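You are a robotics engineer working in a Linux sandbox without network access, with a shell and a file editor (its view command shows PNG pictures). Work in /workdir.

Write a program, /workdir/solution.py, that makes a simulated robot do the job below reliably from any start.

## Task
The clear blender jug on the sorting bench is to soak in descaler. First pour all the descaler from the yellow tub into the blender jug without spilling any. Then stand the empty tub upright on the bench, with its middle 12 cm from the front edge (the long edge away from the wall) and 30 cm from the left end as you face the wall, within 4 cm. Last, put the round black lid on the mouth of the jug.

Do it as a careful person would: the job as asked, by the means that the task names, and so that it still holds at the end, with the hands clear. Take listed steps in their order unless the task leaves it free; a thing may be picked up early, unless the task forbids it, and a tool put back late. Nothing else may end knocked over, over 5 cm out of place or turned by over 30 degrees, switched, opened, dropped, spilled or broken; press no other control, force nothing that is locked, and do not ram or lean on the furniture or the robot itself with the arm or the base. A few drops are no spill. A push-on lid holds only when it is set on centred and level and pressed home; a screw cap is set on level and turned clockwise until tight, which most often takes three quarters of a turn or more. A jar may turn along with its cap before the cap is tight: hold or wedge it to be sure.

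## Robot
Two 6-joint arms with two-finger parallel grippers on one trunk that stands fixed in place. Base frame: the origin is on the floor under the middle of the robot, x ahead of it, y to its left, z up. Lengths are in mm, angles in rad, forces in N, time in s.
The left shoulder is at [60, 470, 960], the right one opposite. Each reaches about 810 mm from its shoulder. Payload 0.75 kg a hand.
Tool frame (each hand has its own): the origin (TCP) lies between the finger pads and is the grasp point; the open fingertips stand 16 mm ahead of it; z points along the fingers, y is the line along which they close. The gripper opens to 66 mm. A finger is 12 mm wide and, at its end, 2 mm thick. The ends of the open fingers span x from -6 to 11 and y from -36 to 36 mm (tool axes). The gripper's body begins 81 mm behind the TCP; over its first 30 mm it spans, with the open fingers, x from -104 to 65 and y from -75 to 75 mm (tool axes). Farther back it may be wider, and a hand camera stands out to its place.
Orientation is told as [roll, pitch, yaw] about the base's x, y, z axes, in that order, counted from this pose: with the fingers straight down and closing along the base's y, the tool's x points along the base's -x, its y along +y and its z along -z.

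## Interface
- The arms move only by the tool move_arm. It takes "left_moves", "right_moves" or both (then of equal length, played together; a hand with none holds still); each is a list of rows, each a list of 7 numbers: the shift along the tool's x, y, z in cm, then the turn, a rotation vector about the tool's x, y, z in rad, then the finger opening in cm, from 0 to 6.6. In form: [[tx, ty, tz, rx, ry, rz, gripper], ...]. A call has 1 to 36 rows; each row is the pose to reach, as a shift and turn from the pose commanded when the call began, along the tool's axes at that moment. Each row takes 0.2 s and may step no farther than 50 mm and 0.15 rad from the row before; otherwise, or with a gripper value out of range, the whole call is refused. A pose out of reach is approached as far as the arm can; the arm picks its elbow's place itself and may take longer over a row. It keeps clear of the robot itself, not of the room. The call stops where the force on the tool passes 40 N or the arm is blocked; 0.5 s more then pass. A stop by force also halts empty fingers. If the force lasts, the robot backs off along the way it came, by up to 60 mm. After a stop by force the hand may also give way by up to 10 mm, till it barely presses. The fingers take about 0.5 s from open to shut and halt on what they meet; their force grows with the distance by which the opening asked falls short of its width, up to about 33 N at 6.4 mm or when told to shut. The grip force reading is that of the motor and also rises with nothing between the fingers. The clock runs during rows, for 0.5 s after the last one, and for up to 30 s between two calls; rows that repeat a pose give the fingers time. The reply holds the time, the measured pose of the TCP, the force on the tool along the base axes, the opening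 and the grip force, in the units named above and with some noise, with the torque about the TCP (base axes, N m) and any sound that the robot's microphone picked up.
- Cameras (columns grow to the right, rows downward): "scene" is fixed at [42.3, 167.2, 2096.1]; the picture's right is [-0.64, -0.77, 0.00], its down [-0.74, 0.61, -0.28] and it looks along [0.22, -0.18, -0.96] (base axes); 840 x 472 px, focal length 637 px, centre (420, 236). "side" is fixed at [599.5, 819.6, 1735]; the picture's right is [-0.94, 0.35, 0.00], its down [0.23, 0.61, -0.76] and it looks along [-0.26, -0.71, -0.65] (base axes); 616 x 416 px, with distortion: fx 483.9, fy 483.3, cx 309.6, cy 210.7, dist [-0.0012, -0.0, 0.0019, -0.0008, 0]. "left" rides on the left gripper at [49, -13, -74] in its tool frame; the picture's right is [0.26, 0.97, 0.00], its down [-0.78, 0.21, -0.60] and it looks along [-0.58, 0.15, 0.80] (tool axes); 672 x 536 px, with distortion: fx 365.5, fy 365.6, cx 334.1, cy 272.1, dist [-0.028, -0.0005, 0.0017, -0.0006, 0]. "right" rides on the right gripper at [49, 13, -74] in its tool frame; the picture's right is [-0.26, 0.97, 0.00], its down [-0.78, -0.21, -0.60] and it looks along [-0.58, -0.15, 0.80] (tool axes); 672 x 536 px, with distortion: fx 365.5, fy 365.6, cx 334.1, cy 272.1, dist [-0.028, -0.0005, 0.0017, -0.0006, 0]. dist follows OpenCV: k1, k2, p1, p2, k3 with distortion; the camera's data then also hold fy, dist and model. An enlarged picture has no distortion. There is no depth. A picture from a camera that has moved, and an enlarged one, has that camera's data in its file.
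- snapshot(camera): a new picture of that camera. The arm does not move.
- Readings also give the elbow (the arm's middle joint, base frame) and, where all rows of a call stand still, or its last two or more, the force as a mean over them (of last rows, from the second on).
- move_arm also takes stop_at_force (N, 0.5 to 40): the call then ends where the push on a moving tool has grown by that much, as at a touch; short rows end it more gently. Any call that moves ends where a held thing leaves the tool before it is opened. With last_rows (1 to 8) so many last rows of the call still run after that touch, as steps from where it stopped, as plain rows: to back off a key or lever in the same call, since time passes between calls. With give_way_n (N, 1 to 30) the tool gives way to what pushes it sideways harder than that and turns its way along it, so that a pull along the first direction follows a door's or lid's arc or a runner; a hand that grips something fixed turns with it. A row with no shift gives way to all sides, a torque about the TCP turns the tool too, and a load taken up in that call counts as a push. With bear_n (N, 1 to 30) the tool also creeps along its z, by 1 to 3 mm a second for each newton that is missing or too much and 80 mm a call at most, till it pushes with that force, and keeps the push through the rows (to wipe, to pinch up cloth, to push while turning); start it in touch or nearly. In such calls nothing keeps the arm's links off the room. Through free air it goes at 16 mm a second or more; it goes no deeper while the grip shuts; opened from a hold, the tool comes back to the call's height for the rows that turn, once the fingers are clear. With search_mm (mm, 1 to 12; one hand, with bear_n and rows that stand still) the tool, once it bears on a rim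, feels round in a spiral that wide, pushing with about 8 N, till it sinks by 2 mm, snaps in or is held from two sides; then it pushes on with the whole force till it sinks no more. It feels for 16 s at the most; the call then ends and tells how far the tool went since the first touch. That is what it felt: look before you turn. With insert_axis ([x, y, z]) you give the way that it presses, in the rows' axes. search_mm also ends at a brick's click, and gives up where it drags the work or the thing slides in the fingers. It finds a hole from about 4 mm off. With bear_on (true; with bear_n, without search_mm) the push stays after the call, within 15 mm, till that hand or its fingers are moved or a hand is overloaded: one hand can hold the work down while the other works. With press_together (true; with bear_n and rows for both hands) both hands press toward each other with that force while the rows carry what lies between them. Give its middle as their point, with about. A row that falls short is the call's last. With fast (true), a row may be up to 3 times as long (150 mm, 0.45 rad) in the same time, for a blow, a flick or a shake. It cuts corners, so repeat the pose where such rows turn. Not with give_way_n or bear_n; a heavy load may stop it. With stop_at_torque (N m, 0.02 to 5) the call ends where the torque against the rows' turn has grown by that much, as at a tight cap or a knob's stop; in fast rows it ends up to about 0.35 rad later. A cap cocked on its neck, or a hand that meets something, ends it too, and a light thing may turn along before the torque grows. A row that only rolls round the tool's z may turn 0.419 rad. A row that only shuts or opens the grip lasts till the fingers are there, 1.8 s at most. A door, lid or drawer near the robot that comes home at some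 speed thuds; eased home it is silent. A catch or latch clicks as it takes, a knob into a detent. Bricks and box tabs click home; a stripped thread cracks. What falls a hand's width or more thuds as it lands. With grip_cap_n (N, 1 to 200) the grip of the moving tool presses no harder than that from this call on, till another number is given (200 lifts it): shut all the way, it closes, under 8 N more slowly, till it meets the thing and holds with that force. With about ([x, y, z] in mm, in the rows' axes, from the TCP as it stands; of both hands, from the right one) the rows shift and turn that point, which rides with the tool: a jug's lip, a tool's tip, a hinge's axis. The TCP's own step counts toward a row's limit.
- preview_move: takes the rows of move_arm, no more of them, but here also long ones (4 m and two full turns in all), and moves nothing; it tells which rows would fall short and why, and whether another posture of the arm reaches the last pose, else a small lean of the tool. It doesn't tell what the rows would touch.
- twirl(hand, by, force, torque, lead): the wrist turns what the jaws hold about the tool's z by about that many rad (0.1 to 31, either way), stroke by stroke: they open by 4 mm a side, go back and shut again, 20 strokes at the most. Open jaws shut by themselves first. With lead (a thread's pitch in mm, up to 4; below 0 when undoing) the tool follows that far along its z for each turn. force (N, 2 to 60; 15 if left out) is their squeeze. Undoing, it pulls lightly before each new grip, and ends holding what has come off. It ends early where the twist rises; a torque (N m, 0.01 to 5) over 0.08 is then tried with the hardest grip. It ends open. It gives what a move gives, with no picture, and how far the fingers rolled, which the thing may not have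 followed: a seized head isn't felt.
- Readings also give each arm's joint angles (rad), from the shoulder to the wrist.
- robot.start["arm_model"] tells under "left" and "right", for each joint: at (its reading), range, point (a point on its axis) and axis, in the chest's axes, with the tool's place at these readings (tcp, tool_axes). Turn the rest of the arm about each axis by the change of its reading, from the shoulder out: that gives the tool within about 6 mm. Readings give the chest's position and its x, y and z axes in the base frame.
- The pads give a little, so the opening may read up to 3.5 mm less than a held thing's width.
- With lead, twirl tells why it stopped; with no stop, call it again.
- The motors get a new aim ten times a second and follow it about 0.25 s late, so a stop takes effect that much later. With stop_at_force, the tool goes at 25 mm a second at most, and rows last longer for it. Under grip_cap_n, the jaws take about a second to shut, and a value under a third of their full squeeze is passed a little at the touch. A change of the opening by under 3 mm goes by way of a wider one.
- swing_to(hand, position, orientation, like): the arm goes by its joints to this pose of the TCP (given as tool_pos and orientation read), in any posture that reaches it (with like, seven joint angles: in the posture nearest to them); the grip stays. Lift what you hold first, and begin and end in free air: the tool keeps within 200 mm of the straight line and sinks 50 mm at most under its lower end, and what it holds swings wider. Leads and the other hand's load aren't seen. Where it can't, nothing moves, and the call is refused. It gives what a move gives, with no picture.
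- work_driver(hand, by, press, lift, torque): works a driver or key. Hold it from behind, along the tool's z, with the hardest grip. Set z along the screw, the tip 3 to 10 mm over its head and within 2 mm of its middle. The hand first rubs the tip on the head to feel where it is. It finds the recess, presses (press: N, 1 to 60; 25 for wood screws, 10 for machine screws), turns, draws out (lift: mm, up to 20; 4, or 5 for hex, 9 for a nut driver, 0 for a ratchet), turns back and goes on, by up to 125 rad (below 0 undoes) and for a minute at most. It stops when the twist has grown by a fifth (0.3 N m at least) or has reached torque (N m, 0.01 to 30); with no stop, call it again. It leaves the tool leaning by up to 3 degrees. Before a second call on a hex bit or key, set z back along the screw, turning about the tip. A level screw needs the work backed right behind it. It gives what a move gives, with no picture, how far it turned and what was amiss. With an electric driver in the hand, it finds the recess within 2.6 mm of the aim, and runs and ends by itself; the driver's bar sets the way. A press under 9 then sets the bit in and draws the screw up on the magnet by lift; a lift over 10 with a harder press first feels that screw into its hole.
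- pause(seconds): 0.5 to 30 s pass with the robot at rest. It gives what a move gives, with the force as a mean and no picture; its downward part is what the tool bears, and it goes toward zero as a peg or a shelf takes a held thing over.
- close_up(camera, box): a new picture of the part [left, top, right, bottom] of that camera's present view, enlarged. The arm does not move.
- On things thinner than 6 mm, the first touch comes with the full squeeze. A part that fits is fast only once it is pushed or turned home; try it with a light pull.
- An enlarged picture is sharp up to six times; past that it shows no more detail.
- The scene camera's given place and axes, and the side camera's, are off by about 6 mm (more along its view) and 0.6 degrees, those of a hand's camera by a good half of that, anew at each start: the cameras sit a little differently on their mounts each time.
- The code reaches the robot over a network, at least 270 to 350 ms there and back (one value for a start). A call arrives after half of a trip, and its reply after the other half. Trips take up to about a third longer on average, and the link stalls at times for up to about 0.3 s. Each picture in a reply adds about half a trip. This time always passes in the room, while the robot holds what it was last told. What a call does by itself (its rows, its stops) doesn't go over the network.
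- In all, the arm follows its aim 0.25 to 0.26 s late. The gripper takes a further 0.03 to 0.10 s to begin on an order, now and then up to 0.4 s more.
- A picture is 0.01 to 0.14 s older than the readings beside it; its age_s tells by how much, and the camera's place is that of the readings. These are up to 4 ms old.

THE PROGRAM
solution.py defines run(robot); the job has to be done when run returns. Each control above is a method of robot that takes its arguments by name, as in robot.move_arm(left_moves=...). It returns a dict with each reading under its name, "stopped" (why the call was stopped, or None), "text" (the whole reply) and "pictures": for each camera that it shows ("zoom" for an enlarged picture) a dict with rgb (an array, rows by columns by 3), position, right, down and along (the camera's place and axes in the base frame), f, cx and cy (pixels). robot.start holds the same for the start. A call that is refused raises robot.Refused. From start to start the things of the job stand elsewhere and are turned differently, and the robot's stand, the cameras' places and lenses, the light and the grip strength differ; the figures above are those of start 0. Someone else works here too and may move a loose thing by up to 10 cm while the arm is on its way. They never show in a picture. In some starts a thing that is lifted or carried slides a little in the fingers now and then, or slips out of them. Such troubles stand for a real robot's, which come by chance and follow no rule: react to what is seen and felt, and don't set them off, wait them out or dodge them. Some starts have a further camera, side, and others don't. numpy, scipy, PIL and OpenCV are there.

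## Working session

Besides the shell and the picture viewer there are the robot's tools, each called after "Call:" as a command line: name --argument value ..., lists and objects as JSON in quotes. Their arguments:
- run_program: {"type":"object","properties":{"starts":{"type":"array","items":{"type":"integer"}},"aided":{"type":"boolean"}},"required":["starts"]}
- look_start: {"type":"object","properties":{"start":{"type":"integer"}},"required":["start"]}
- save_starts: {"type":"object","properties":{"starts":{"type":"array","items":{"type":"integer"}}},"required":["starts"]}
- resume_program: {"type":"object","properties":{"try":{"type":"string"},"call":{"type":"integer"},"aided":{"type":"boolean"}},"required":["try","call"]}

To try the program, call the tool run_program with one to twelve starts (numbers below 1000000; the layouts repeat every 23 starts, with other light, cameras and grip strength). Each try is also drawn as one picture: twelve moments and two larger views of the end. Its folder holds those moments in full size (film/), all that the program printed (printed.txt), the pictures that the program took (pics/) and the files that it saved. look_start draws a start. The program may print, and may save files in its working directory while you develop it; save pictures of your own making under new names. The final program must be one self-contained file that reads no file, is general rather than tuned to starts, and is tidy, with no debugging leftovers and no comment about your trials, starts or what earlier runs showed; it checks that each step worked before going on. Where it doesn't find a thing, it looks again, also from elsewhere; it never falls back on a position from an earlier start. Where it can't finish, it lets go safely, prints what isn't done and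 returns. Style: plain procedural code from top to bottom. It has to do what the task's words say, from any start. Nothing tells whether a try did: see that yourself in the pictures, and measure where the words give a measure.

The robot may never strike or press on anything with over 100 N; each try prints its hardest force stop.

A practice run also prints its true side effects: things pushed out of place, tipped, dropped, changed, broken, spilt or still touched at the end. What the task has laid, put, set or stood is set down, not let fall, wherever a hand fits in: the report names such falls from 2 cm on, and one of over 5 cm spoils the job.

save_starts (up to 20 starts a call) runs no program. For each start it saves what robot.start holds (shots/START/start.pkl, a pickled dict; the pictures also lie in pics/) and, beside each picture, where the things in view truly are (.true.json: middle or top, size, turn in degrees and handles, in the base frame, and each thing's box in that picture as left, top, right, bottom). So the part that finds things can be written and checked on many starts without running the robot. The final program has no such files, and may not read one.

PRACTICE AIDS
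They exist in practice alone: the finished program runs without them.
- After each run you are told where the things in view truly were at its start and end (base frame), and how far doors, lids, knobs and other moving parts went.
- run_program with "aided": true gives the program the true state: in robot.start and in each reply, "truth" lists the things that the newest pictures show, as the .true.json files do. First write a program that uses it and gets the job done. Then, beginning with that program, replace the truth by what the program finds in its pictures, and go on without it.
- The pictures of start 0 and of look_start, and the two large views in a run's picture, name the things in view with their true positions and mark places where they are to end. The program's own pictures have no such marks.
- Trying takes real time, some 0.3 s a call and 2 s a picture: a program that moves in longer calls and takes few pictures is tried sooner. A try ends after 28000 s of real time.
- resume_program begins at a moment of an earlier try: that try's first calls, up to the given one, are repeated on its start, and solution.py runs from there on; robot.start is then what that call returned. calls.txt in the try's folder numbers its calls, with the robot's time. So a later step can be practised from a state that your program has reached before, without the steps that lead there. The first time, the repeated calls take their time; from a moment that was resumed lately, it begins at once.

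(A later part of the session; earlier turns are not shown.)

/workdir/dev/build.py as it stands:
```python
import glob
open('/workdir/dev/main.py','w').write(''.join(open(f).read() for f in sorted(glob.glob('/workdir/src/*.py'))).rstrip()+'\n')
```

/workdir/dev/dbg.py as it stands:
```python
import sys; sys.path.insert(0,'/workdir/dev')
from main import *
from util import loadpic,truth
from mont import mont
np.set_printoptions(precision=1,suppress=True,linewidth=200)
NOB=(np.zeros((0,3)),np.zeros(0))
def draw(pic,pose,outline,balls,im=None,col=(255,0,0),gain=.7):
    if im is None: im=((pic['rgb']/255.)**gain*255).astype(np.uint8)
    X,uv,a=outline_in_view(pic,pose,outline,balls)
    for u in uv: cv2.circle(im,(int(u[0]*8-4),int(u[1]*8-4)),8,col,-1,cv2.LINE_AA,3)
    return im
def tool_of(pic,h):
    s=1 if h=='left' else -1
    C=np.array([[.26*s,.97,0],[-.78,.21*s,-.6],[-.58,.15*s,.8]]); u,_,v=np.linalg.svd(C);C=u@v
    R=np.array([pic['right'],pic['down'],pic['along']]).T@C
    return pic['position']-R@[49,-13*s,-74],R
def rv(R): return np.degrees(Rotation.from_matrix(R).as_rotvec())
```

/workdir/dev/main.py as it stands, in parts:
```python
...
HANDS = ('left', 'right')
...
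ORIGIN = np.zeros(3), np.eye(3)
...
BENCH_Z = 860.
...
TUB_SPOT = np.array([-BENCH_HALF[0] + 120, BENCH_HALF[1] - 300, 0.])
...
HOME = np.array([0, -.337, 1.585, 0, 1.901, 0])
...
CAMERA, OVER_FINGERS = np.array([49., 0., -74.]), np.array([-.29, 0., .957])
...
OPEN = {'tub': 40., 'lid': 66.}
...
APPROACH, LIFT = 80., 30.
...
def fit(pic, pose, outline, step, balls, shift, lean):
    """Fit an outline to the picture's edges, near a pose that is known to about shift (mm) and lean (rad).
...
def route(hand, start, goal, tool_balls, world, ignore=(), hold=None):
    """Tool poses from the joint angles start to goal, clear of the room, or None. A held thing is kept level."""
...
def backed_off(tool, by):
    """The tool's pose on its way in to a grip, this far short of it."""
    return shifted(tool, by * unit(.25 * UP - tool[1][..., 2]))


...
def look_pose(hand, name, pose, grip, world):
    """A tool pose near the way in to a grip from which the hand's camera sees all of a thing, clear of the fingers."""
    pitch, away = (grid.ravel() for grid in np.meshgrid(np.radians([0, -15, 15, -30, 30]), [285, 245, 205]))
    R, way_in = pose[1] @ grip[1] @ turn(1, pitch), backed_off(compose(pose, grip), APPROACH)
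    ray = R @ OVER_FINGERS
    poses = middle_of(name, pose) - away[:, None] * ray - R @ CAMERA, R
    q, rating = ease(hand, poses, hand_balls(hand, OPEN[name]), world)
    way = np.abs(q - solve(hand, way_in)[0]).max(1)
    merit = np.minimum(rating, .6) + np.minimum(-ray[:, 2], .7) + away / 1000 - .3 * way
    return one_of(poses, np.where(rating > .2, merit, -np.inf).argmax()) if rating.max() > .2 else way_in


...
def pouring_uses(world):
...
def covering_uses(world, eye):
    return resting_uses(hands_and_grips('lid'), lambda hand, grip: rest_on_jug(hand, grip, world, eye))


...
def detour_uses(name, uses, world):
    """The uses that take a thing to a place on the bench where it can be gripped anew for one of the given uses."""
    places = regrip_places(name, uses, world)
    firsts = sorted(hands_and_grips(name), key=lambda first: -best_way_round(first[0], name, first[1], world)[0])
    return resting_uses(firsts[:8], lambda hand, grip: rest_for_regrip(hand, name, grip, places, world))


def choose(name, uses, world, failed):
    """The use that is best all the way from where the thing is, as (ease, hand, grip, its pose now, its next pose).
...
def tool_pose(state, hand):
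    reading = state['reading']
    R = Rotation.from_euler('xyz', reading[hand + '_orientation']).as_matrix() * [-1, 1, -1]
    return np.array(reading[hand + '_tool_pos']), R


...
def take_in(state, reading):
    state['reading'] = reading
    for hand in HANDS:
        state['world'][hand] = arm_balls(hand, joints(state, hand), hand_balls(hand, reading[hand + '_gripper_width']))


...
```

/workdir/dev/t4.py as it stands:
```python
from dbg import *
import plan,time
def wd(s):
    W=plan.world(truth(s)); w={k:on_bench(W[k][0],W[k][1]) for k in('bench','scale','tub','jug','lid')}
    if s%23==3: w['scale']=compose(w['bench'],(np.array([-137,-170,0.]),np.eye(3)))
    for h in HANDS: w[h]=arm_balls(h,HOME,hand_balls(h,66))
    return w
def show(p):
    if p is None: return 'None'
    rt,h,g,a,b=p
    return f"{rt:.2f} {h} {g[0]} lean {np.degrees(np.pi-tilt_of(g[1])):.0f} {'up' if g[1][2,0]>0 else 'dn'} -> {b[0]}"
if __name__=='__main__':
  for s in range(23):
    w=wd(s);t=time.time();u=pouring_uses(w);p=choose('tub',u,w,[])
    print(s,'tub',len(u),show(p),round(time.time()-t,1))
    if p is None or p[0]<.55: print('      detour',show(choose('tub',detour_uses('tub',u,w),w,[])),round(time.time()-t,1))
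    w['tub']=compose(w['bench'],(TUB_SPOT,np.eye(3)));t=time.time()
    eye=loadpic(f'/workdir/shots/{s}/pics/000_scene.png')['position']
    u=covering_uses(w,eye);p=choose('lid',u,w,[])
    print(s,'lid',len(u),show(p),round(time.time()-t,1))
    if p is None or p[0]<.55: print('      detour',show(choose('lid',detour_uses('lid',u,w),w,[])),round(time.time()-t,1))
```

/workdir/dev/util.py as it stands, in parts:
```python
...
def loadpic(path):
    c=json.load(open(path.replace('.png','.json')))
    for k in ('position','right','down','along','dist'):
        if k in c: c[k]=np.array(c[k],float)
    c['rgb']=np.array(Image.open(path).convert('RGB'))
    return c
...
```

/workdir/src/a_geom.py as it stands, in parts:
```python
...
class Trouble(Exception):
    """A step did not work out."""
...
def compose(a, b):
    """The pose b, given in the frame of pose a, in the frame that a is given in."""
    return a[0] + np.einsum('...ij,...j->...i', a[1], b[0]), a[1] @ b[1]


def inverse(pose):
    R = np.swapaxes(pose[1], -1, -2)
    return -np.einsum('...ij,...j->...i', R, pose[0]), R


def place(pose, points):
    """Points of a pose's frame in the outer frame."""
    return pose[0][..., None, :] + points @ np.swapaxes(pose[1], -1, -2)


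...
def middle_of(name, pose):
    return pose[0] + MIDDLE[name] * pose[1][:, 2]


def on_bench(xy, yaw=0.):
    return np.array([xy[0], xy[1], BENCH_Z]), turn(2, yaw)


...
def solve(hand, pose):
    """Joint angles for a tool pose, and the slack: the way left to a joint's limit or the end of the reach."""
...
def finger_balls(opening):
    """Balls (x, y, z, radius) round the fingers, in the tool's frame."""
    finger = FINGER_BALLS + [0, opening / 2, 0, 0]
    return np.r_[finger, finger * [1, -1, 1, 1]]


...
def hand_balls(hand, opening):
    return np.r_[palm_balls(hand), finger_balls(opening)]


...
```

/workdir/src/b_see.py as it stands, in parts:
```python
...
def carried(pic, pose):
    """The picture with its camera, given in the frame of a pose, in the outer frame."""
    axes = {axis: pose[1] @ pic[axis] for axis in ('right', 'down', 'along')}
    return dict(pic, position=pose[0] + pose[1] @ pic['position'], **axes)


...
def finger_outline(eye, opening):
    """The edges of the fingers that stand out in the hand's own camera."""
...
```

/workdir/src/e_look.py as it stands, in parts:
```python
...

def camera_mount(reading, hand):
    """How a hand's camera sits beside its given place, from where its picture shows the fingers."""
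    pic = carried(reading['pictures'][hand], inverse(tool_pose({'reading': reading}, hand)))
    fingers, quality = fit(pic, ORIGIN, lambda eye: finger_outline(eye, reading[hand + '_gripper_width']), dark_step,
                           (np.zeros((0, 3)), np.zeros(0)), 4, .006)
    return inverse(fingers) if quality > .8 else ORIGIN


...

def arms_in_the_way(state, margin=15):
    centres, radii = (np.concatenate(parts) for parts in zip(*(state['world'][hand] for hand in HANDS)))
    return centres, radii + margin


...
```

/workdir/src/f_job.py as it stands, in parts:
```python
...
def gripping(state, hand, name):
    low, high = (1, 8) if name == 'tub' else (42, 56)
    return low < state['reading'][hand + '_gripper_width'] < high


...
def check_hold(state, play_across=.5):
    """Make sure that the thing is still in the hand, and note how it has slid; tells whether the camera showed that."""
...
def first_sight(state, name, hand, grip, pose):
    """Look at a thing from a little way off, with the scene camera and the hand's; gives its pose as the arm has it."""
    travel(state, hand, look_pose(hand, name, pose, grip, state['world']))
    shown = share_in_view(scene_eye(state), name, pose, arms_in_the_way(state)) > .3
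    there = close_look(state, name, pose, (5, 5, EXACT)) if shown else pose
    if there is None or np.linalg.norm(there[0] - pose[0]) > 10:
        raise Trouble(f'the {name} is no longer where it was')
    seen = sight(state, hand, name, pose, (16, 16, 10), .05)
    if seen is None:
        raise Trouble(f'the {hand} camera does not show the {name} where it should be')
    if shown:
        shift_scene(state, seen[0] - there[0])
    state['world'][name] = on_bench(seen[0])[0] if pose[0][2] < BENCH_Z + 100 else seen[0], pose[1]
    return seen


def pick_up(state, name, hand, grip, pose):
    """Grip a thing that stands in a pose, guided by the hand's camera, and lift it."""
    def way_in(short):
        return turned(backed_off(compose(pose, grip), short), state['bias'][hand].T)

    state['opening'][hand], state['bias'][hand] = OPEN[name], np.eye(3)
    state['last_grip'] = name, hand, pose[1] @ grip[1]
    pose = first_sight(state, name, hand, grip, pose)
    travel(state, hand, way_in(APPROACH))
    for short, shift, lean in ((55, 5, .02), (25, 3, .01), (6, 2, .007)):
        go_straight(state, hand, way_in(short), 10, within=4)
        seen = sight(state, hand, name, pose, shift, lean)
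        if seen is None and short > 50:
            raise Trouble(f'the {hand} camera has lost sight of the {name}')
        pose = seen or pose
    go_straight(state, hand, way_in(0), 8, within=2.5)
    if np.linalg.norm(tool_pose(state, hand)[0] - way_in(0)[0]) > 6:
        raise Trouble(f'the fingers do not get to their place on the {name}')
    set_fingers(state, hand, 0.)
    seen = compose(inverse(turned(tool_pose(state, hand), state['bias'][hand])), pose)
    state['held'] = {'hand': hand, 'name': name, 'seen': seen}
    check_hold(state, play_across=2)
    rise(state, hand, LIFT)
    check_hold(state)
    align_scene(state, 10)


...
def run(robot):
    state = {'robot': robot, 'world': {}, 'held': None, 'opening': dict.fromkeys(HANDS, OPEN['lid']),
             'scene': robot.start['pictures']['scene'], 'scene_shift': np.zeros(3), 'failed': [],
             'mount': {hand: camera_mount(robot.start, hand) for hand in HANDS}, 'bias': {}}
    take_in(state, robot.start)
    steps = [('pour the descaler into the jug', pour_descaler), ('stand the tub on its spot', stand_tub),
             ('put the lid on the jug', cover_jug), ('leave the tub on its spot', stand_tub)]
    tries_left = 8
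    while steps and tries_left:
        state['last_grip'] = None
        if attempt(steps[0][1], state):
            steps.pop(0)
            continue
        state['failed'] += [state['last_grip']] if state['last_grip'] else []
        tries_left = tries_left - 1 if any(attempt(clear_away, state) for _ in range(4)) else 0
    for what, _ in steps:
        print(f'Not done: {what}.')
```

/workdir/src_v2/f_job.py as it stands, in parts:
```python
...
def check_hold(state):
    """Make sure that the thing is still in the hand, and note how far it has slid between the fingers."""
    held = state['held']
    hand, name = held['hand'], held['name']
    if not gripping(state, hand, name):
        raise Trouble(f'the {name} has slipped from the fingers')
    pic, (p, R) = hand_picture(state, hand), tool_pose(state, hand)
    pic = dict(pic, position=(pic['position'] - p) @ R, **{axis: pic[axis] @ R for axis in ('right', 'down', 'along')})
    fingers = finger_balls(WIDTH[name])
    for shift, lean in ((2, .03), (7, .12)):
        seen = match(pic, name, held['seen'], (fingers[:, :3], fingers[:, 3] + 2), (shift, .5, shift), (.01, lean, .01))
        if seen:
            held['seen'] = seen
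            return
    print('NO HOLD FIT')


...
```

```bash
cd /workdir && python3 - <<'E'
def sub(path,old,new):
    s=open(path).read(); assert s.count(old)==1,(path,old,s.count(old)); open(path,'w').write(s.replace(old,new))
sub('src/f_job.py',"on_bench(seen[0])[0] if pose[0][2] < BENCH_Z + 100 else seen[0], pose[1]","np.r_[seen[0][:2], pose[0][2]], pose[1]")
sub('src/f_job.py',"""    check_hold(state, play_across=2)
""","""    if not gripping(state, hand, name):
        raise Trouble(f'the fingers missed the {name}')
    check_hold(state, play_across=2)
""")
E
python3 dev/build.py; cd dev; cat > t15.py <<'E'
from t4 import *
import pickle
def look(name,p,w):
    _,h,g,pose,_=p; lp=look_pose(h,name,pose,g,w); q,sl=solve(h,lp); mid=place(inverse(lp),middle_of(name,pose)[None])[0]
    pitch=rv((pose[1]@g[1]).T@lp[1])[1]
    wi=backed_off(compose(pose,g),APPROACH)
    r1=route(h,HOME,q,hand_balls(h,OPEN[name]),w); r2=route(h,q,solve(h,wi)[0],hand_balls(h,OPEN[name]),w)
    print('      look mid',mid,'pitch %.0f slack %.2f'%(pitch,sl),'routes',r1 is not None,r2 is not None,'elev %.0f'%np.degrees(np.arcsin(-(lp[1]@OVER_FINGERS)[2])),flush=True)
for s in map(int,sys.argv[1:]):
    w=wd(s)
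    for name in ('tub','lid'):
        eye=loadpic(f'/workdir/shots/{s}/pics/000_scene.png')['position']
        u=pouring_uses(w) if name=='tub' else covering_uses(w,eye); p=choose(name,u,w,[])
        print(s,name,len(u),show(p))
        if p is None or p[0]<.55:
            d=choose(name,detour_uses(name,u,w),w,[]); print('      detour',show(d))
            if d and (p is None or d[0]>p[0]+.2): p=d
        if p: look(name,p,w)
        w['tub']=compose(w['bench'],(TUB_SPOT,np.eye(3)))
E
(OMP_NUM_THREADS=1 python3 t15.py 0 1 2 3 4 5 6 7 8 9 10 11 > ../out/p1.txt 2>&1 &) ; OMP_NUM_THREADS=1 python3 t15.py 12 13 14 15 16 17 18 19 20 21 22 > ../out/p2.txt 2>&1; sleep 20; cat ../out/p1.txt ../out/p2.txt
```

```text
0 tub 46 1.00 left [ 2.  48.6 68. ] lean 49 dn -> [ 395.8  256.4 1104.2]
      look mid [-22.   -0.  160.5] pitch 0 slack 0.32 routes True True elev 24
0 lid 26 0.82 left [-7.4 -0.  46.5] lean 60 dn -> [ 324.   182.3 1083. ]
      look mid [-33.6  -0.  198.7] pitch 30 slack 0.16 routes True True elev 43
1 tub 62 0.47 right [ 8.  48.6 68. ] lean 55 up -> [ 291.4  133.5 1104.2]
      detour 0.69 right [63.6  0.  68. ] lean 0 dn -> [ 320. -160.  890.]
      look mid [-33.6   0.  198.7] pitch 15 slack 0.62 routes True True elev 88
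1 lid 32 0.70 right [-7.4 -0.  46.5] lean 60 dn -> [ 363.2   59.4 1083. ]
      look mid [-33.7   0.  198.7] pitch 30 slack 0.17 routes True True elev 43
2 tub 46 0.40 right [ 8.  48.6 68. ] lean 55 up -> [ 363.2   90.8 1104.2]
      detour 0.63 right [63.6  0.  68. ] lean 0 dn -> [ 490. -210.  890.]
      look mid [-22.    0.  160.5] pitch 15 slack 0.29 routes True True elev 88
2 lid 26 0.91 right [-6.1 -0.  47.7] lean 50 dn -> [ 435.    16.7 1083. ]
      look mid [-33.6   0.  198.7] pitch 15 slack 0.74 routes True True elev 38
3 tub 52 0.38 right [ 63.6 -16.   68. ] lean 49 dn -> [ 299.8  123.8 1101.5]
      detour None
      look mid [-33.6   0.  198.7] pitch 15 slack 0.21 routes True True elev 39
3 lid 29 0.87 left [-6.8 -0.  47.2] lean 55 dn -> [ 390.    78.4 1083. ]
      look mid [-33.6   0.  198.7] pitch 15 slack 0.62 routes True True elev 33
4 tub 46 0.96 left [63.6  0.  68. ] lean 35 dn -> [ 242.3  118.6 1103.7]
      look mid [-33.6  -0.  198.7] pitch 15 slack 0.34 routes True True elev 53
4 lid 28 0.66 right [-7.4 -0.  46.5] lean 60 dn -> [ 344.  134. 1083.]
      look mid [-10.5   0.  122.2] pitch 15 slack 0.28 routes True True elev 28
5 tub 64 0.56 right [ 63.6 -16.   68. ] lean 49 dn -> [ 247.8  123.6 1104.2]
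      look mid [-33.6   0.  198.7] pitch 30 slack 0.73 routes True True elev 54
5 lid 33 0.78 right [-6.1 -0.  47.7] lean 50 dn -> [ 342.    81.5 1083. ]
      look mid [-10.5   0.  122.2] pitch 15 slack 0.38 routes True True elev 38
6 tub 62 None
      detour 0.60 right [ 0.  48.6 68. ] lean 0 dn -> [ 370. -110.  890.]
      look mid [-22.   -0.  160.5] pitch 15 slack 0.34 routes True True elev 88
6 lid 31 0.61 right [-7.4 -0.  46.5] lean 60 dn -> [ 376.    58.1 1083. ]
      look mid [-33.6   0.  198.7] pitch 15 slack 0.63 routes True True elev 28
7 tub 62 0.18 right [ 0.  48.6 68. ] lean 35 dn -> [ 312.3   91.6 1103.7]
      detour 0.85 right [ 0.  48.6 68. ] lean 0 dn -> [ 450. -210.  890.]
      look mid [-33.6   0.  198.7] pitch 15 slack 0.27 routes True True elev 88
7 lid 31 0.89 right [-5.3 -0.  48.1] lean 45 dn -> [ 380.3   14.6 1083. ]
      look mid [-33.6   0.  198.7] pitch 15 slack 0.42 routes True True elev 43
8 tub 66 0.85 right [ 63.6 -16.   68. ] lean 49 dn -> [ 253.3   89.7 1104.2]
      look mid [-33.6   0.  198.7] pitch 15 slack 0.26 routes True True elev 39
8 lid 34 0.91 right [-6.1 -0.  47.7] lean 50 dn -> [ 347.5   47.6 1083. ]
      look mid [-33.6   0.  198.7] pitch 15 slack 0.72 routes True True elev 38
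9 tub 66 0.69 right [63.6 16.  68. ] lean 49 dn -> [ 443.3  -14.5 1104.2]
      look mid [-22.    0.  160.5] pitch 30 slack 0.11 routes True True elev 54
9 lid 32 0.92 right [-7.4 -0.  46.5] lean 60 dn -> [ 359.7   46.  1083. ]
      look mid [-33.7   0.  198.7] pitch 30 slack 0.15 routes True True elev 43
10 tub 64 0.60 right [ 63.6 -16.   68. ] lean 49 dn -> [ 237.5  122.1 1104.2]
      look mid [-33.7   0.  198.7] pitch 30 slack 0.52 routes True True elev 54
10 lid 33 0.99 right [-6.8 -0.  47.2] lean 55 dn -> [ 331.7   80.  1083. ]
      look mid [-33.6   0.  198.7] pitch 15 slack 0.72 routes True True elev 33
11 tub 74 0.66 right [ 8.  48.6 68. ] lean 55 up -> [ 190.4   39.  1101.5]
      look mid [-33.6  -0.  198.7] pitch -15 slack 0.59 routes True True elev 67
11 lid 37 0.94 right [-5.3 -0.  48.1] lean 45 dn -> [ 288.6   62.1 1083. ]
      look mid [-33.6   0.  198.7] pitch 15 slack 0.39 routes True True elev 43
12 tub 68 0.85 right [63.6 16.  68. ] lean 49 dn -> [ 416.4    4.  1104.2]
      look mid [-22.   -0.  160.5] pitch 30 slack 0.24 routes True True elev 54
12 lid 35 1.00 right [-6.8 -0.  47.2] lean 55 dn -> [ 332.8   64.5 1083. ]
      look mid [-33.6  -0.  198.7] pitch 15 slack 0.74 routes True True elev 33
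13 tub 56 0.74 right [ 63.6 -16.   68. ] lean 49 dn -> [ 284.9   88.5 1104.2]
      look mid [-33.6   0.  198.7] pitch 15 slack 0.57 routes True True elev 39
13 lid 30 0.97 right [-6.8 -0.  47.2] lean 55 dn -> [ 379.1   46.3 1083. ]
      look mid [-33.6   0.  198.7] pitch 15 slack 0.63 routes True True elev 33
14 tub 46 0.69 left [ 0.  48.6 68. ] lean 35 dn -> [ 239.   142.8 1101.5]
      look mid [-33.6  -0.  198.7] pitch 15 slack 0.40 routes True True elev 53
14 lid 28 1.00 left [-6.1 -0.  47.7] lean 50 dn -> [ 339.8  137.  1083. ]
      look mid [-33.6   0.  198.7] pitch 15 slack 0.64 routes True True elev 38
15 tub 48 0.76 left [ 2.  48.6 68. ] lean 49 dn -> [ 439.3  171.9 1101.5]
      look mid [-22.1  -0.  160.5] pitch 15 slack 0.22 routes True True elev 39
15 lid 29 0.77 right [-7.4 -0.  46.5] lean 60 dn -> [ 379.   91. 1083.]
      look mid [-33.7   0.  198.7] pitch 30 slack 0.18 routes True True elev 43
16 tub 28 None
      detour 0.79 right [63.6  0.  68. ] lean 0 dn -> [ 360. -120.  890.]
      look mid [-10.4   0.  122.2] pitch 15 slack 0.17 routes True True elev 88
16 lid 20 0.57 right [-7.4 -0.  46.5] lean 60 dn -> [ 474.6   61.9 1083. ]
      look mid [-22.1   0.  160.5] pitch 15 slack 0.51 routes True True elev 28
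17 tub 52 0.24 right [63.6  8.  68. ] lean 42 dn -> [ 454.5   25.9 1101.5]
      detour 0.85 right [ 0.  48.6 68. ] lean 15 dn -> [ 360. -120.  890.]
      look mid [-33.6   0.  198.7] pitch 0 slack 0.54 routes True True elev 58
17 lid 30 0.91 right [-7.4 -0.  46.5] lean 60 dn -> [ 370.1   81.3 1083. ]
      look mid [-33.7   0.  198.7] pitch 30 slack 0.20 routes True True elev 43
18 tub 44 0.50 left [63.6  0.  68. ] lean 15 dn -> [ 343.2   76.2 1101.5]
      detour 0.93 right [63.6  0.  68. ] lean 15 dn -> [360. -60. 890.]
      look mid [-33.6   0.  198.7] pitch 0 slack 0.25 routes True True elev 58
18 lid 22 0.31 right [-8.  -0.  45.7] lean 65 dn -> [ 424.1  136.5 1083. ]
      detour 0.30 right [-7.4 -0.  46.5] lean 60 dn -> [600.  60. 890.]
      look mid [-33.7   0.  198.7] pitch 30 slack 0.23 routes True True elev 38
19 tub 58 0.76 right [ 8.  48.6 68. ] lean 55 up -> [ 290.3   19.5 1101.5]
      look mid [-33.7   0.  198.7] pitch -15 slack 0.42 routes True True elev 67
19 lid 30 0.84 right [-6.8 -0.  47.2] lean 55 dn -> [ 390.5    7.7 1083. ]
      look mid [-22.    0.  160.5] pitch 15 slack 0.56 routes True True elev 33
20 tub 62 0.41 right [63.6 16.  68. ] lean 49 dn -> [ 436.7    9.2 1104.2]
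      detour 0.85 right [ 0.  48.6 68. ] lean 0 dn -> [ 320. -160.  890.]
      look mid [-33.6  -0.  198.7] pitch 15 slack 0.48 routes True True elev 88
20 lid 32 0.99 right [-7.4 -0.  46.5] lean 60 dn -> [ 353.1   69.7 1083. ]
      look mid [-33.6  -0.  198.7] pitch 30 slack 0.27 routes True True elev 43
21 tub 50 0.28 right [ 63.6 -16.   68. ] lean 49 dn -> [ 276.8  144.2 1101.5]
      detour 0.67 right [ 0.  48.6 68. ] lean 15 dn -> [ 370. -120.  890.]
      look mid [-22.    0.  160.5] pitch 15 slack 0.23 routes True True elev 73
21 lid 31 0.68 right [-7.4 -0.  46.5] lean 60 dn -> [ 367.    98.8 1083. ]
      look mid [-33.7  -0.  198.7] pitch 15 slack 0.44 routes True True elev 28
22 tub 50 0.27 right [ 63.6 -16.   68. ] lean 49 up -> [ 201.2  167.9 1101.5]
      detour 0.95 right [ 0.  48.6 68. ] lean 0 up -> [320. -70. 890.]
      look mid [-33.7   0.  198.7] pitch -15 slack 0.49 routes True True elev 58
22 lid 30 0.90 left [-7.4 -0.  46.5] lean 60 dn -> [ 297.9  138.9 1083. ]
      look mid [-33.6   0.  198.7] pitch 30 slack 0.20 routes True True elev 43
```

```bash
cd /workdir && sed -i 's/np.minimum(-ray\[:, 2\], .7) + away/np.interp(-ray[:, 2], (0, .7, .9, 1), (0, .7, .7, .5)) + away/' src/c_plan.py && python3 dev/build.py && grep -n "merit = np.minimum" dev/main.py
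```

```text
757:    merit = np.minimum(rating, .6) + np.interp(-ray[:, 2], (0, .7, .9, 1), (0, .7, .7, .5)) + away / 1000 - .3 * way
```

Call:
run_program --starts '[1,2,3,6]' --aided true

```text
start 1: the program crashed; ended at 31 s after 7 calls; force stops 0; side effects: none; picture: runs/015_start1/film.png
truly, at the start (base frame, mm): flat cell tub middle [336.0, -175.0, 900.0], turned 11.0 degrees; blender jug middle [340.0, 50.0, 963.0], turned -158.0 degrees; sorting bench top [480.0, -220.0, 860.0], turned -90.0 degrees; blender lid middle [631.0, -14.0, 879.0], turned -91.0 degrees; scrap scale tare button middle [294.0, -450.0, 924.0], slid to -0.0 (shut 0.0, open 2.0); scrap scale middle [398.0, -390.0, 990.0], turned -90.0 degrees; breaker board till switch middle [646.0, -355.0, 1235.0], turned to 44.0 degrees (shut 0.0, open 44.0); breaker board test switch middle [646.0, -305.0, 1235.0], turned to 44.0 degrees (shut 0.0, open 44.0); breaker board motors switch middle [646.0, -255.0, 1235.0], turned to 44.0 degrees (shut 0.0, open 44.0); workshop light wall switch middle [714.0, -550.0, 1245.0], turned to 44.0 degrees (shut 0.0, open 44.0); breaker board video switch middle [646.0, -205.0, 1235.0], turned to 44.0 degrees (shut 0.0, open 44.0)
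truly, at the end (base frame, mm): flat cell tub middle [336.0, -175.0, 900.0], turned 11.0 degrees; blender jug middle [340.0, 50.0, 963.0], turned -158.0 degrees; sorting bench top [480.0, -220.0, 860.0], turned -90.0 degrees; blender lid middle [631.0, -14.0, 879.0], turned -91.0 degrees; scrap scale middle [398.0, -390.0, 990.0], turned -90.0 degrees; scrap scale tare button middle [294.0, -450.0, 924.0], slid to -0.0 (shut 0.0, open 2.0); ball bearing middle [558.0, 114.0, 864.0], turned -6.0 degrees; breaker board desk switch middle [646.0, -155.0, 1235.0], turned to 44.0 degrees (shut 0.0, open 44.0); breaker board main switch middle [646.0, -105.0, 1235.0], turned to 44.0 degrees (shut 0.0, open 44.0); breaker board video switch middle [646.0, -205.0, 1235.0], turned to 44.0 degrees (shut 0.0, open 44.0); breaker board motors switch middle [646.0, -255.0, 1235.0], turned to 44.0 degrees (shut 0.0, open 44.0); breaker board test switch middle [646.0, -305.0, 1235.0], turned to 44.0 degrees (shut 0.0, open 44.0)
truly, parts that move: scrap scale tare button slides from 0 (shut) to 2 (open) mm: -0 at the start, -0 to -0 on the way, -0 at the end; breaker board till switch turns from 0 (shut) to 44 (open) degrees: 44 at the start, 44 to 44 on the way, 44 at the end; breaker board test switch turns from 0 (shut) to 44 (open) degrees: 44 at the start, 44 to 44 on the way, 44 at the end; breaker board motors switch turns from 0 (shut) to 44 (open) degrees: 44 at the start, 44 to 44 on the way, 44 at the end; workshop light wall switch turns from 0 (shut) to 44 (open) degrees: 44 at the start, 44 to 44 on the way, 44 at the end; breaker board video switch turns from 0 (shut) to 44 (open) degrees: 44 at the start, 44 to 44 on the way, 44 at the end; breaker board desk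 switch turns from 0 (shut) to 44 (open) degrees: 44 at the start, 44 to 44 on the way, 44 at the end; breaker board main switch turns from 0 (shut) to 44 (open) degrees: 44 at the start, 44 to 44 on the way, 44 at the end
Traceback (most recent call last):
  File "/workdir/dev/harness.py", line 66, in run
    M.run(S[0]); print('real %.0f s, calls %d'%(time.time()-t,N[0]))
    ~~~~~^^^^^^
  File "/workdir/dev/main.py", line 1507, in run
    if attempt(steps[0][1], state):
       ~~~~~~~^^^^^^^^^^^^^^^^^^^^
  File "/workdir/dev/main.py", line 1490, in attempt
    step(state)
    ~~~~^^^^^^^
  File "/workdir/dev/harness.py", line 34, in g
    r=f(*a,**k)
  File "/workdir/dev/main.py", line 1393, in pour_descaler
    take(state, 'tub', pouring_uses)
    ~~~~^^^^^^^^^^^^^^^^^^^^^^^^^^^^
  File "/workdir/dev/main.py", line 1304, in take
    pick_up(state, name, *detour[1:4])
    ~~~~~~~^^^^^^^^^^^^^^^^^^^^^^^^^^^
  File "/workdir/dev/harness.py", line 34, in g
    r=f(*a,**k)
  File "/workdir/dev/main.py", line 1231, in pick_up
    pose = first_sight(state, name, hand, grip, pose)
  File "/workdir/dev/main.py", line 1215, in first_sight
    seen = sight(state, hand, name, pose, (16, 16, 10), .05)
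  File "/workdir/dev/harness.py", line 34, in g
    r=f(*a,**k)
  File "/workdir/dev/main.py", line 1153, in sight
    pic, fingers = hand_view(state, hand, tool)
                   ~~~~~~~~~^^^^^^^^^^^^^^^^^^^
  File "/workdir/dev/main.py", line 1064, in hand_view
    take_in(state, state['robot'].snapshot(camera=hand))
    ~~~~~~~^^^^^^^^^^^^^^^^^^^^^^^^^^^^^^^^^^^^^^^^^^^^^
  File "/workdir/dev/main.py", line 943, in take_in
    state['world'][hand] = arm_balls(hand, joints(state, hand), hand_balls(hand, reading[hand + '_gripper_width']))
                                           ~~~~~~^^^^^^^^^^^^^
  File "/workdir/dev/main.py", line 931, in joints
    return solve(hand, tool_pose(state, hand))[0]
                       ~~~~~~~~~^^^^^^^^^^^^^
  File "/workdir/dev/main.py", line 926, in tool_pose
    R = Rotation.from_euler('xyz', reading[hand + '_orientation']).as_matrix() * [-1, 1, -1]
                                   ~~~~~~~^^^^^^^^^^^^^^^^^^^^^^^
KeyError: 'left_orientation'

start 2: the program crashed; ended at 35 s after 7 calls; force stops 0; side effects: none; picture: runs/015_start2/film.png
truly, at the start (base frame, mm): flat cell tub middle [476.0, -200.0, 900.0], turned 0.0 degrees; blender jug middle [449.0, -4.0, 963.0], turned -56.0 degrees; sorting bench top [530.0, -270.0, 860.0], turned -90.0 degrees; blender lid middle [653.0, -109.0, 879.0], turned 173.0 degrees; scrap scale tare button middle [327.0, -500.0, 924.0], slid to -0.0 (shut 0.0, open 2.0); scrap scale middle [431.0, -440.0, 990.0], turned -90.0 degrees
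truly, at the end (base frame, mm): flat cell tub middle [476.0, -200.0, 900.0], turned 0.0 degrees; blender jug middle [449.0, -4.0, 963.0], turned -56.0 degrees; sorting bench top [530.0, -270.0, 860.0], turned -90.0 degrees; blender lid middle [653.0, -109.0, 879.0], turned 173.0 degrees; scrap scale middle [431.0, -440.0, 990.0], turned -90.0 degrees; breaker board desk switch middle [696.0, -205.0, 1235.0], turned to 44.0 degrees (shut 0.0, open 44.0); breaker board main switch middle [696.0, -155.0, 1235.0], turned to 44.0 degrees (shut 0.0, open 44.0); scrap scale tare button middle [327.0, -500.0, 924.0], slid to -0.0 (shut 0.0, open 2.0); ball bearing middle [590.0, 64.0, 864.0], turned -6.0 degrees
truly, parts that move: scrap scale tare button slides from 0 (shut) to 2 (open) mm: -0 at the start, -0 to -0 on the way, -0 at the end; breaker board desk switch turns from 0 (shut) to 44 (open) degrees: 44 at the start, 44 to 44 on the way, 44 at the end; breaker board main switch turns from 0 (shut) to 44 (open) degrees: 44 at the start, 44 to 44 on the way, 44 at the end
Traceback (most recent call last):
  File "/workdir/dev/harness.py", line 66, in run
    M.run(S[0]); print('real %.0f s, calls %d'%(time.time()-t,N[0]))
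    ~~~~~^^^^^^
  File "/workdir/dev/main.py", line 1507, in run
    if attempt(steps[0][1], state):
       ~~~~~~~^^^^^^^^^^^^^^^^^^^^
  File "/workdir/dev/main.py", line 1490, in attempt
    step(state)
    ~~~~^^^^^^^
  File "/workdir/dev/harness.py", line 34, in g
    r=f(*a,**k)
  File "/workdir/dev/main.py", line 1393, in pour_descaler
    take(state, 'tub', pouring_uses)
    ~~~~^^^^^^^^^^^^^^^^^^^^^^^^^^^^
  File "/workdir/dev/main.py", line 1304, in take
    pick_up(state, name, *detour[1:4])
    ~~~~~~~^^^^^^^^^^^^^^^^^^^^^^^^^^^
  File "/workdir/dev/harness.py", line 34, in g
    r=f(*a,**k)
  File "/workdir/dev/main.py", line 1231, in pick_up
    pose = first_sight(state, name, hand, grip, pose)
  File "/workdir/dev/main.py", line 1215, in first_sight
    seen = sight(state, hand, name, pose, (16, 16, 10), .05)
  File "/workdir/dev/harness.py", line 34, in g
    r=f(*a,**k)
  File "/workdir/dev/main.py", line 1153, in sight
    pic, fingers = hand_view(state, hand, tool)
                   ~~~~~~~~~^^^^^^^^^^^^^^^^^^^
  File "/workdir/dev/main.py", line 1064, in hand_view
    take_in(state, state['robot'].snapshot(camera=hand))
    ~~~~~~~^^^^^^^^^^^^^^^^^^^^^^^^^^^^^^^^^^^^^^^^^^^^^
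  File "/workdir/dev/main.py", line 943, in take_in
    state['world'][hand] = arm_balls(hand, joints(state, hand), hand_balls(hand, reading[hand + '_gripper_width']))
                                           ~~~~~~^^^^^^^^^^^^^
  File "/workdir/dev/main.py", line 931, in joints
    return solve(hand, tool_pose(state, hand))[0]
                       ~~~~~~~~~^^^^^^^^^^^^^
  File "/workdir/dev/main.py", line 926, in tool_pose
    R = Rotation.from_euler('xyz', reading[hand + '_orientation']).as_matrix() * [-1, 1, -1]
                                   ~~~~~~~^^^^^^^^^^^^^^^^^^^^^^^
KeyError: 'left_orientation'

start 3: the program crashed; ended at 28 s after 8 calls; force stops 0; side effects: none; picture: runs/015_start3/film.png
truly, at the start (base frame, mm): flat cell tub middle [543.0, -93.0, 900.0], turned 0.0 degrees; blender jug middle [415.0, 78.0, 963.0], turned -1.0 degrees; sorting bench top [707.0, -28.0, 860.0], turned -45.0 degrees; blender lid middle [715.0, 197.0, 879.0], turned -158.0 degrees; ball bearing middle [482.0, 219.0, 864.0], turned 39.0 degrees
truly, at the end (base frame, mm): flat cell tub middle [543.0, -93.0, 900.0], turned 0.0 degrees; blender jug middle [415.0, 78.0, 963.0], turned -1.0 degrees; sorting bench top [707.0, -28.0, 860.0], turned -45.0 degrees; blender lid middle [715.0, 197.0, 879.0], turned -158.0 degrees; scrap scale middle [725.0, -250.0, 990.0], turned -45.0 degrees; scrap scale tare button middle [695.0, -366.0, 924.0], slid to -0.0 (shut 0.0, open 2.0); ball bearing middle [482.0, 219.0, 864.0], turned 39.0 degrees
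truly, parts that move: scrap scale tare button slides from 0 (shut) to 2 (open) mm: -0 at the start, -0 to -0 on the way, -0 at the end
Traceback (most recent call last):
  File "/workdir/dev/harness.py", line 66, in run
    M.run(S[0]); print('real %.0f s, calls %d'%(time.time()-t,N[0]))
    ~~~~~^^^^^^
  File "/workdir/dev/main.py", line 1507, in run
    if attempt(steps[0][1], state):
       ~~~~~~~^^^^^^^^^^^^^^^^^^^^
  File "/workdir/dev/main.py", line 1490, in attempt
    step(state)
    ~~~~^^^^^^^
  File "/workdir/dev/harness.py", line 34, in g
    r=f(*a,**k)
  File "/workdir/dev/main.py", line 1393, in pour_descaler
    take(state, 'tub', pouring_uses)
    ~~~~^^^^^^^^^^^^^^^^^^^^^^^^^^^^
  File "/workdir/dev/main.py", line 1310, in take
    pick_up(state, name, *plan[1:4])
    ~~~~~~~^^^^^^^^^^^^^^^^^^^^^^^^^
  File "/workdir/dev/harness.py", line 34, in g
    r=f(*a,**k)
  File "/workdir/dev/main.py", line 1231, in pick_up
    pose = first_sight(state, name, hand, grip, pose)
  File "/workdir/dev/main.py", line 1215, in first_sight
    seen = sight(state, hand, name, pose, (16, 16, 10), .05)
  File "/workdir/dev/harness.py", line 34, in g
    r=f(*a,**k)
  File "/workdir/dev/main.py", line 1153, in sight
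    pic, fingers = hand_view(state, hand, tool)
                   ~~~~~~~~~^^^^^^^^^^^^^^^^^^^
  File "/workdir/dev/main.py", line 1064, in hand_view
    take_in(state, state['robot'].snapshot(camera=hand))
    ~~~~~~~^^^^^^^^^^^^^^^^^^^^^^^^^^^^^^^^^^^^^^^^^^^^^
  File "/workdir/dev/main.py", line 943, in take_in
    state['world'][hand] = arm_balls(hand, joints(state, hand), hand_balls(hand, reading[hand + '_gripper_width']))
                                           ~~~~~~^^^^^^^^^^^^^
  File "/workdir/dev/main.py", line 931, in joints
    return solve(hand, tool_pose(state, hand))[0]
                       ~~~~~~~~~^^^^^^^^^^^^^
  File "/workdir/dev/main.py", line 926, in tool_pose
    R = Rotation.from_euler('xyz', reading[hand + '_orientation']).as_matrix() * [-1, 1, -1]
                                   ~~~~~~~^^^^^^^^^^^^^^^^^^^^^^^
KeyError: 'left_orientation'

start 6: the program crashed; ended at 38 s after 7 calls; force stops 0; side effects: none; picture: runs/015_start6/film.png
truly, at the start (base frame, mm): flat cell tub middle [389.0, -109.0, 900.0], turned 105.0 degrees; blender jug middle [351.0, 59.0, 963.0], turned 178.0 degrees; sorting bench top [530.0, -170.0, 860.0], turned -90.0 degrees; blender lid middle [681.0, -94.0, 879.0], turned -27.0 degrees; scrap scale tare button middle [292.0, -400.0, 924.0], slid to -0.0 (shut 0.0, open 2.0); scrap scale middle [396.0, -340.0, 990.0], turned -90.0 degrees; breaker board till switch middle [696.0, -305.0, 1235.0], turned to 44.0 degrees (shut 0.0, open 44.0)
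truly, at the end (base frame, mm): flat cell tub middle [389.0, -109.0, 900.0], turned 105.0 degrees; blender jug middle [351.0, 59.0, 963.0], turned 178.0 degrees; sorting bench top [530.0, -170.0, 860.0], turned -90.0 degrees; blender lid middle [681.0, -94.0, 879.0], turned -27.0 degrees; scrap scale middle [396.0, -340.0, 990.0], turned -90.0 degrees; scrap scale tare button middle [292.0, -400.0, 924.0], slid to -0.0 (shut 0.0, open 2.0); ball bearing middle [556.0, 164.0, 864.0], turned -6.0 degrees; breaker board desk switch middle [696.0, -105.0, 1235.0], turned to 44.0 degrees (shut 0.0, open 44.0); breaker board main switch middle [696.0, -55.0, 1235.0], turned to 44.0 degrees (shut 0.0, open 44.0); breaker board video switch middle [696.0, -155.0, 1235.0], turned to 44.0 degrees (shut 0.0, open 44.0); breaker board motors switch middle [696.0, -205.0, 1235.0], turned to 44.0 degrees (shut 0.0, open 44.0); breaker board test switch middle [696.0, -255.0, 1235.0], turned to 44.0 degrees (shut 0.0, open 44.0); breaker board till switch middle [696.0, -305.0, 1235.0], turned to 44.0 degrees (shut 0.0, open 44.0)
truly, parts that move: scrap scale tare button slides from 0 (shut) to 2 (open) mm: -0 at the start, -0 to -0 on the way, -0 at the end; breaker board till switch turns from 0 (shut) to 44 (open) degrees: 44 at the start, 44 to 44 on the way, 44 at the end; breaker board desk switch turns from 0 (shut) to 44 (open) degrees: 44 at the start, 44 to 44 on the way, 44 at the end; breaker board main switch turns from 0 (shut) to 44 (open) degrees: 44 at the start, 44 to 44 on the way, 44 at the end; breaker board video switch turns from 0 (shut) to 44 (open) degrees: 44 at the start, 44 to 44 on the way, 44 at the end; breaker board motors switch turns from 0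 (shut) to 44 (open) degrees: 44 at the start, 44 to 44 on the way, 44 at the end; breaker board test switch turns from 0 (shut) to 44 (open) degrees: 44 at the start, 44 to 44 on the way, 44 at the end
Traceback (most recent call last):
  File "/workdir/dev/harness.py", line 66, in run
    M.run(S[0]); print('real %.0f s, calls %d'%(time.time()-t,N[0]))
    ~~~~~^^^^^^
  File "/workdir/dev/main.py", line 1507, in run
    if attempt(steps[0][1], state):
       ~~~~~~~^^^^^^^^^^^^^^^^^^^^
  File "/workdir/dev/main.py", line 1490, in attempt
    step(state)
    ~~~~^^^^^^^
  File "/workdir/dev/harness.py", line 34, in g
    r=f(*a,**k)
  File "/workdir/dev/main.py", line 1393, in pour_descaler
    take(state, 'tub', pouring_uses)
    ~~~~^^^^^^^^^^^^^^^^^^^^^^^^^^^^
  File "/workdir/dev/main.py", line 1304, in take
    pick_up(state, name, *detour[1:4])
    ~~~~~~~^^^^^^^^^^^^^^^^^^^^^^^^^^^
  File "/workdir/dev/harness.py", line 34, in g
    r=f(*a,**k)
  File "/workdir/dev/main.py", line 1231, in pick_up
    pose = first_sight(state, name, hand, grip, pose)
  File "/workdir/dev/main.py", line 1215, in first_sight
    seen = sight(state, hand, name, pose, (16, 16, 10), .05)
  File "/workdir/dev/harness.py", line 34, in g
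    r=f(*a,**k)
  File "/workdir/dev/main.py", line 1153, in sight
    pic, fingers = hand_view(state, hand, tool)
                   ~~~~~~~~~^^^^^^^^^^^^^^^^^^^
  File "/workdir/dev/main.py", line 1064, in hand_view
    take_in(state, state['robot'].snapshot(camera=hand))
    ~~~~~~~^^^^^^^^^^^^^^^^^^^^^^^^^^^^^^^^^^^^^^^^^^^^^
  File "/workdir/dev/main.py", line 943, in take_in
    state['world'][hand] = arm_balls(hand, joints(state, hand), hand_balls(hand, reading[hand + '_gripper_width']))
                                           ~~~~~~^^^^^^^^^^^^^
  File "/workdir/dev/main.py", line 931, in joints
    return solve(hand, tool_pose(state, hand))[0]
                       ~~~~~~~~~^^^^^^^^^^^^^
  File "/workdir/dev/main.py", line 926, in tool_pose
    R = Rotation.from_euler('xyz', reading[hand + '_orientation']).as_matrix() * [-1, 1, -1]
                                   ~~~~~~~^^^^^^^^^^^^^^^^^^^^^^^
KeyError: 'left_orientation'
```

```bash
cd /workdir && python3 - <<'E'
def sub(path,old,new):
    s=open(path).read(); assert s.count(old)==1,(path,old,s.count(old)); open(path,'w').write(s.replace(old,new))
def between(path,a,b,new):
    s=open(path).read(); i=s.index(a); j=s.index(b,i) if b else len(s); open(path,'w').write(s[:i]+new+s[j:])
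between('src/e_look.py',"def camera_mount(","def arms_in_the_way(",'''def hand_camera(state, hand):
    """A hand's camera in the tool's frame, corrected by where the last reading's picture shows the fingers."""
    reading = state['reading']
    pic = carried(reading['pictures'][hand], inverse(tool_pose(state, hand)))
    fingers, quality = fit(pic, ORIGIN, lambda eye: finger_outline(eye, reading[hand + '_gripper_width']), dark_step,
                           (np.zeros((0, 3)), np.zeros(0)), 4, .006)
    return carried(pic, inverse(fingers)) if quality > .8 else pic


def hand_view(state, hand, frame):
    """A picture from a hand's camera, and the balls round its fingers, for the hand in the pose frame."""
    pic = dict(state['cameras'][hand], rgb=state['robot'].snapshot(camera=hand)['pictures'][hand]['rgb'])
    fingers = finger_balls(state['reading'][hand + '_gripper_width'])
    return carried(pic, frame), (place(frame, fingers[:, :3]), fingers[:, 3] + 3)


''')
sub('src/f_job.py',"""'failed': [],
             'mount': {hand: camera_mount(robot.start, hand) for hand in HANDS}, 'bias': {}}
    take_in(state, robot.start)
""","""'failed': [], 'bias': {}}
    take_in(state, robot.start)
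    state['cameras'] = {hand: hand_camera(state, hand) for hand in HANDS}
""")
E
python3 dev/build.py
```

```text
(no output)
```

Call:
run_program --starts '[6]' --aided true

```text
start 6: the program ran to its end; ended at 558 s after 240 calls; force stops 0; side effects: none; picture: runs/016_start6/film.png
truly, at the start (base frame, mm): flat cell tub middle [389.0, -109.0, 900.0], turned 105.0 degrees; blender jug middle [351.0, 59.0, 963.0], turned 178.0 degrees; sorting bench top [530.0, -170.0, 860.0], turned -90.0 degrees; blender lid middle [681.0, -94.0, 879.0], turned -27.0 degrees; scrap scale tare button middle [292.0, -400.0, 924.0], slid to -0.0 (shut 0.0, open 2.0); scrap scale middle [396.0, -340.0, 990.0], turned -90.0 degrees; breaker board till switch middle [696.0, -305.0, 1235.0], turned to 44.0 degrees (shut 0.0, open 44.0)
truly, at the end (base frame, mm): flat cell tub middle [385.0, -101.0, 900.0], turned 40.0 degrees; blender jug middle [354.0, 63.0, 963.0], turned 172.0 degrees; sorting bench top [530.0, -170.0, 860.0], turned -90.0 degrees; blender lid middle [380.0, 57.0, 1072.0], turned -14.0 degrees; scrap scale tare button middle [292.0, -400.0, 924.0], slid to -0.0 (shut 0.0, open 2.0); scrap scale middle [396.0, -340.0, 990.0], turned -90.0 degrees; breaker board till switch middle [696.0, -305.0, 1235.0], turned to 44.0 degrees (shut 0.0, open 44.0)
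truly, parts that move: scrap scale tare button slides from 0 (shut) to 2 (open) mm: -0 at the start, -0 to -0 on the way, -0 at the end; breaker board till switch turns from 0 (shut) to 44 (open) degrees: 44 at the start, 44 to 44 on the way, 44 at the end; breaker board desk switch turns from 0 (shut) to 44 (open) degrees: 44 at the start, 44 to 44 on the way, 44 at the end; breaker board main switch turns from 0 (shut) to 44 (open) degrees: 44 at the start, 44 to 44 on the way, 44 at the end; breaker board video switch turns from 0 (shut) to 44 (open) degrees: 44 at the start, 44 to 44 on the way, 44 at the end; breaker board motors switch turns from 0 (shut) to 44 (open) degrees: 44 at the start, 44 to 44 on the way, 44 at the end; breaker board test switch turns from 0 (shut) to 44 (open) degrees: 44 at the start, 44 to 44 on the way, 44 at the end
Trouble: there is no room to set the tub down.
real 1000 s, calls 240
```

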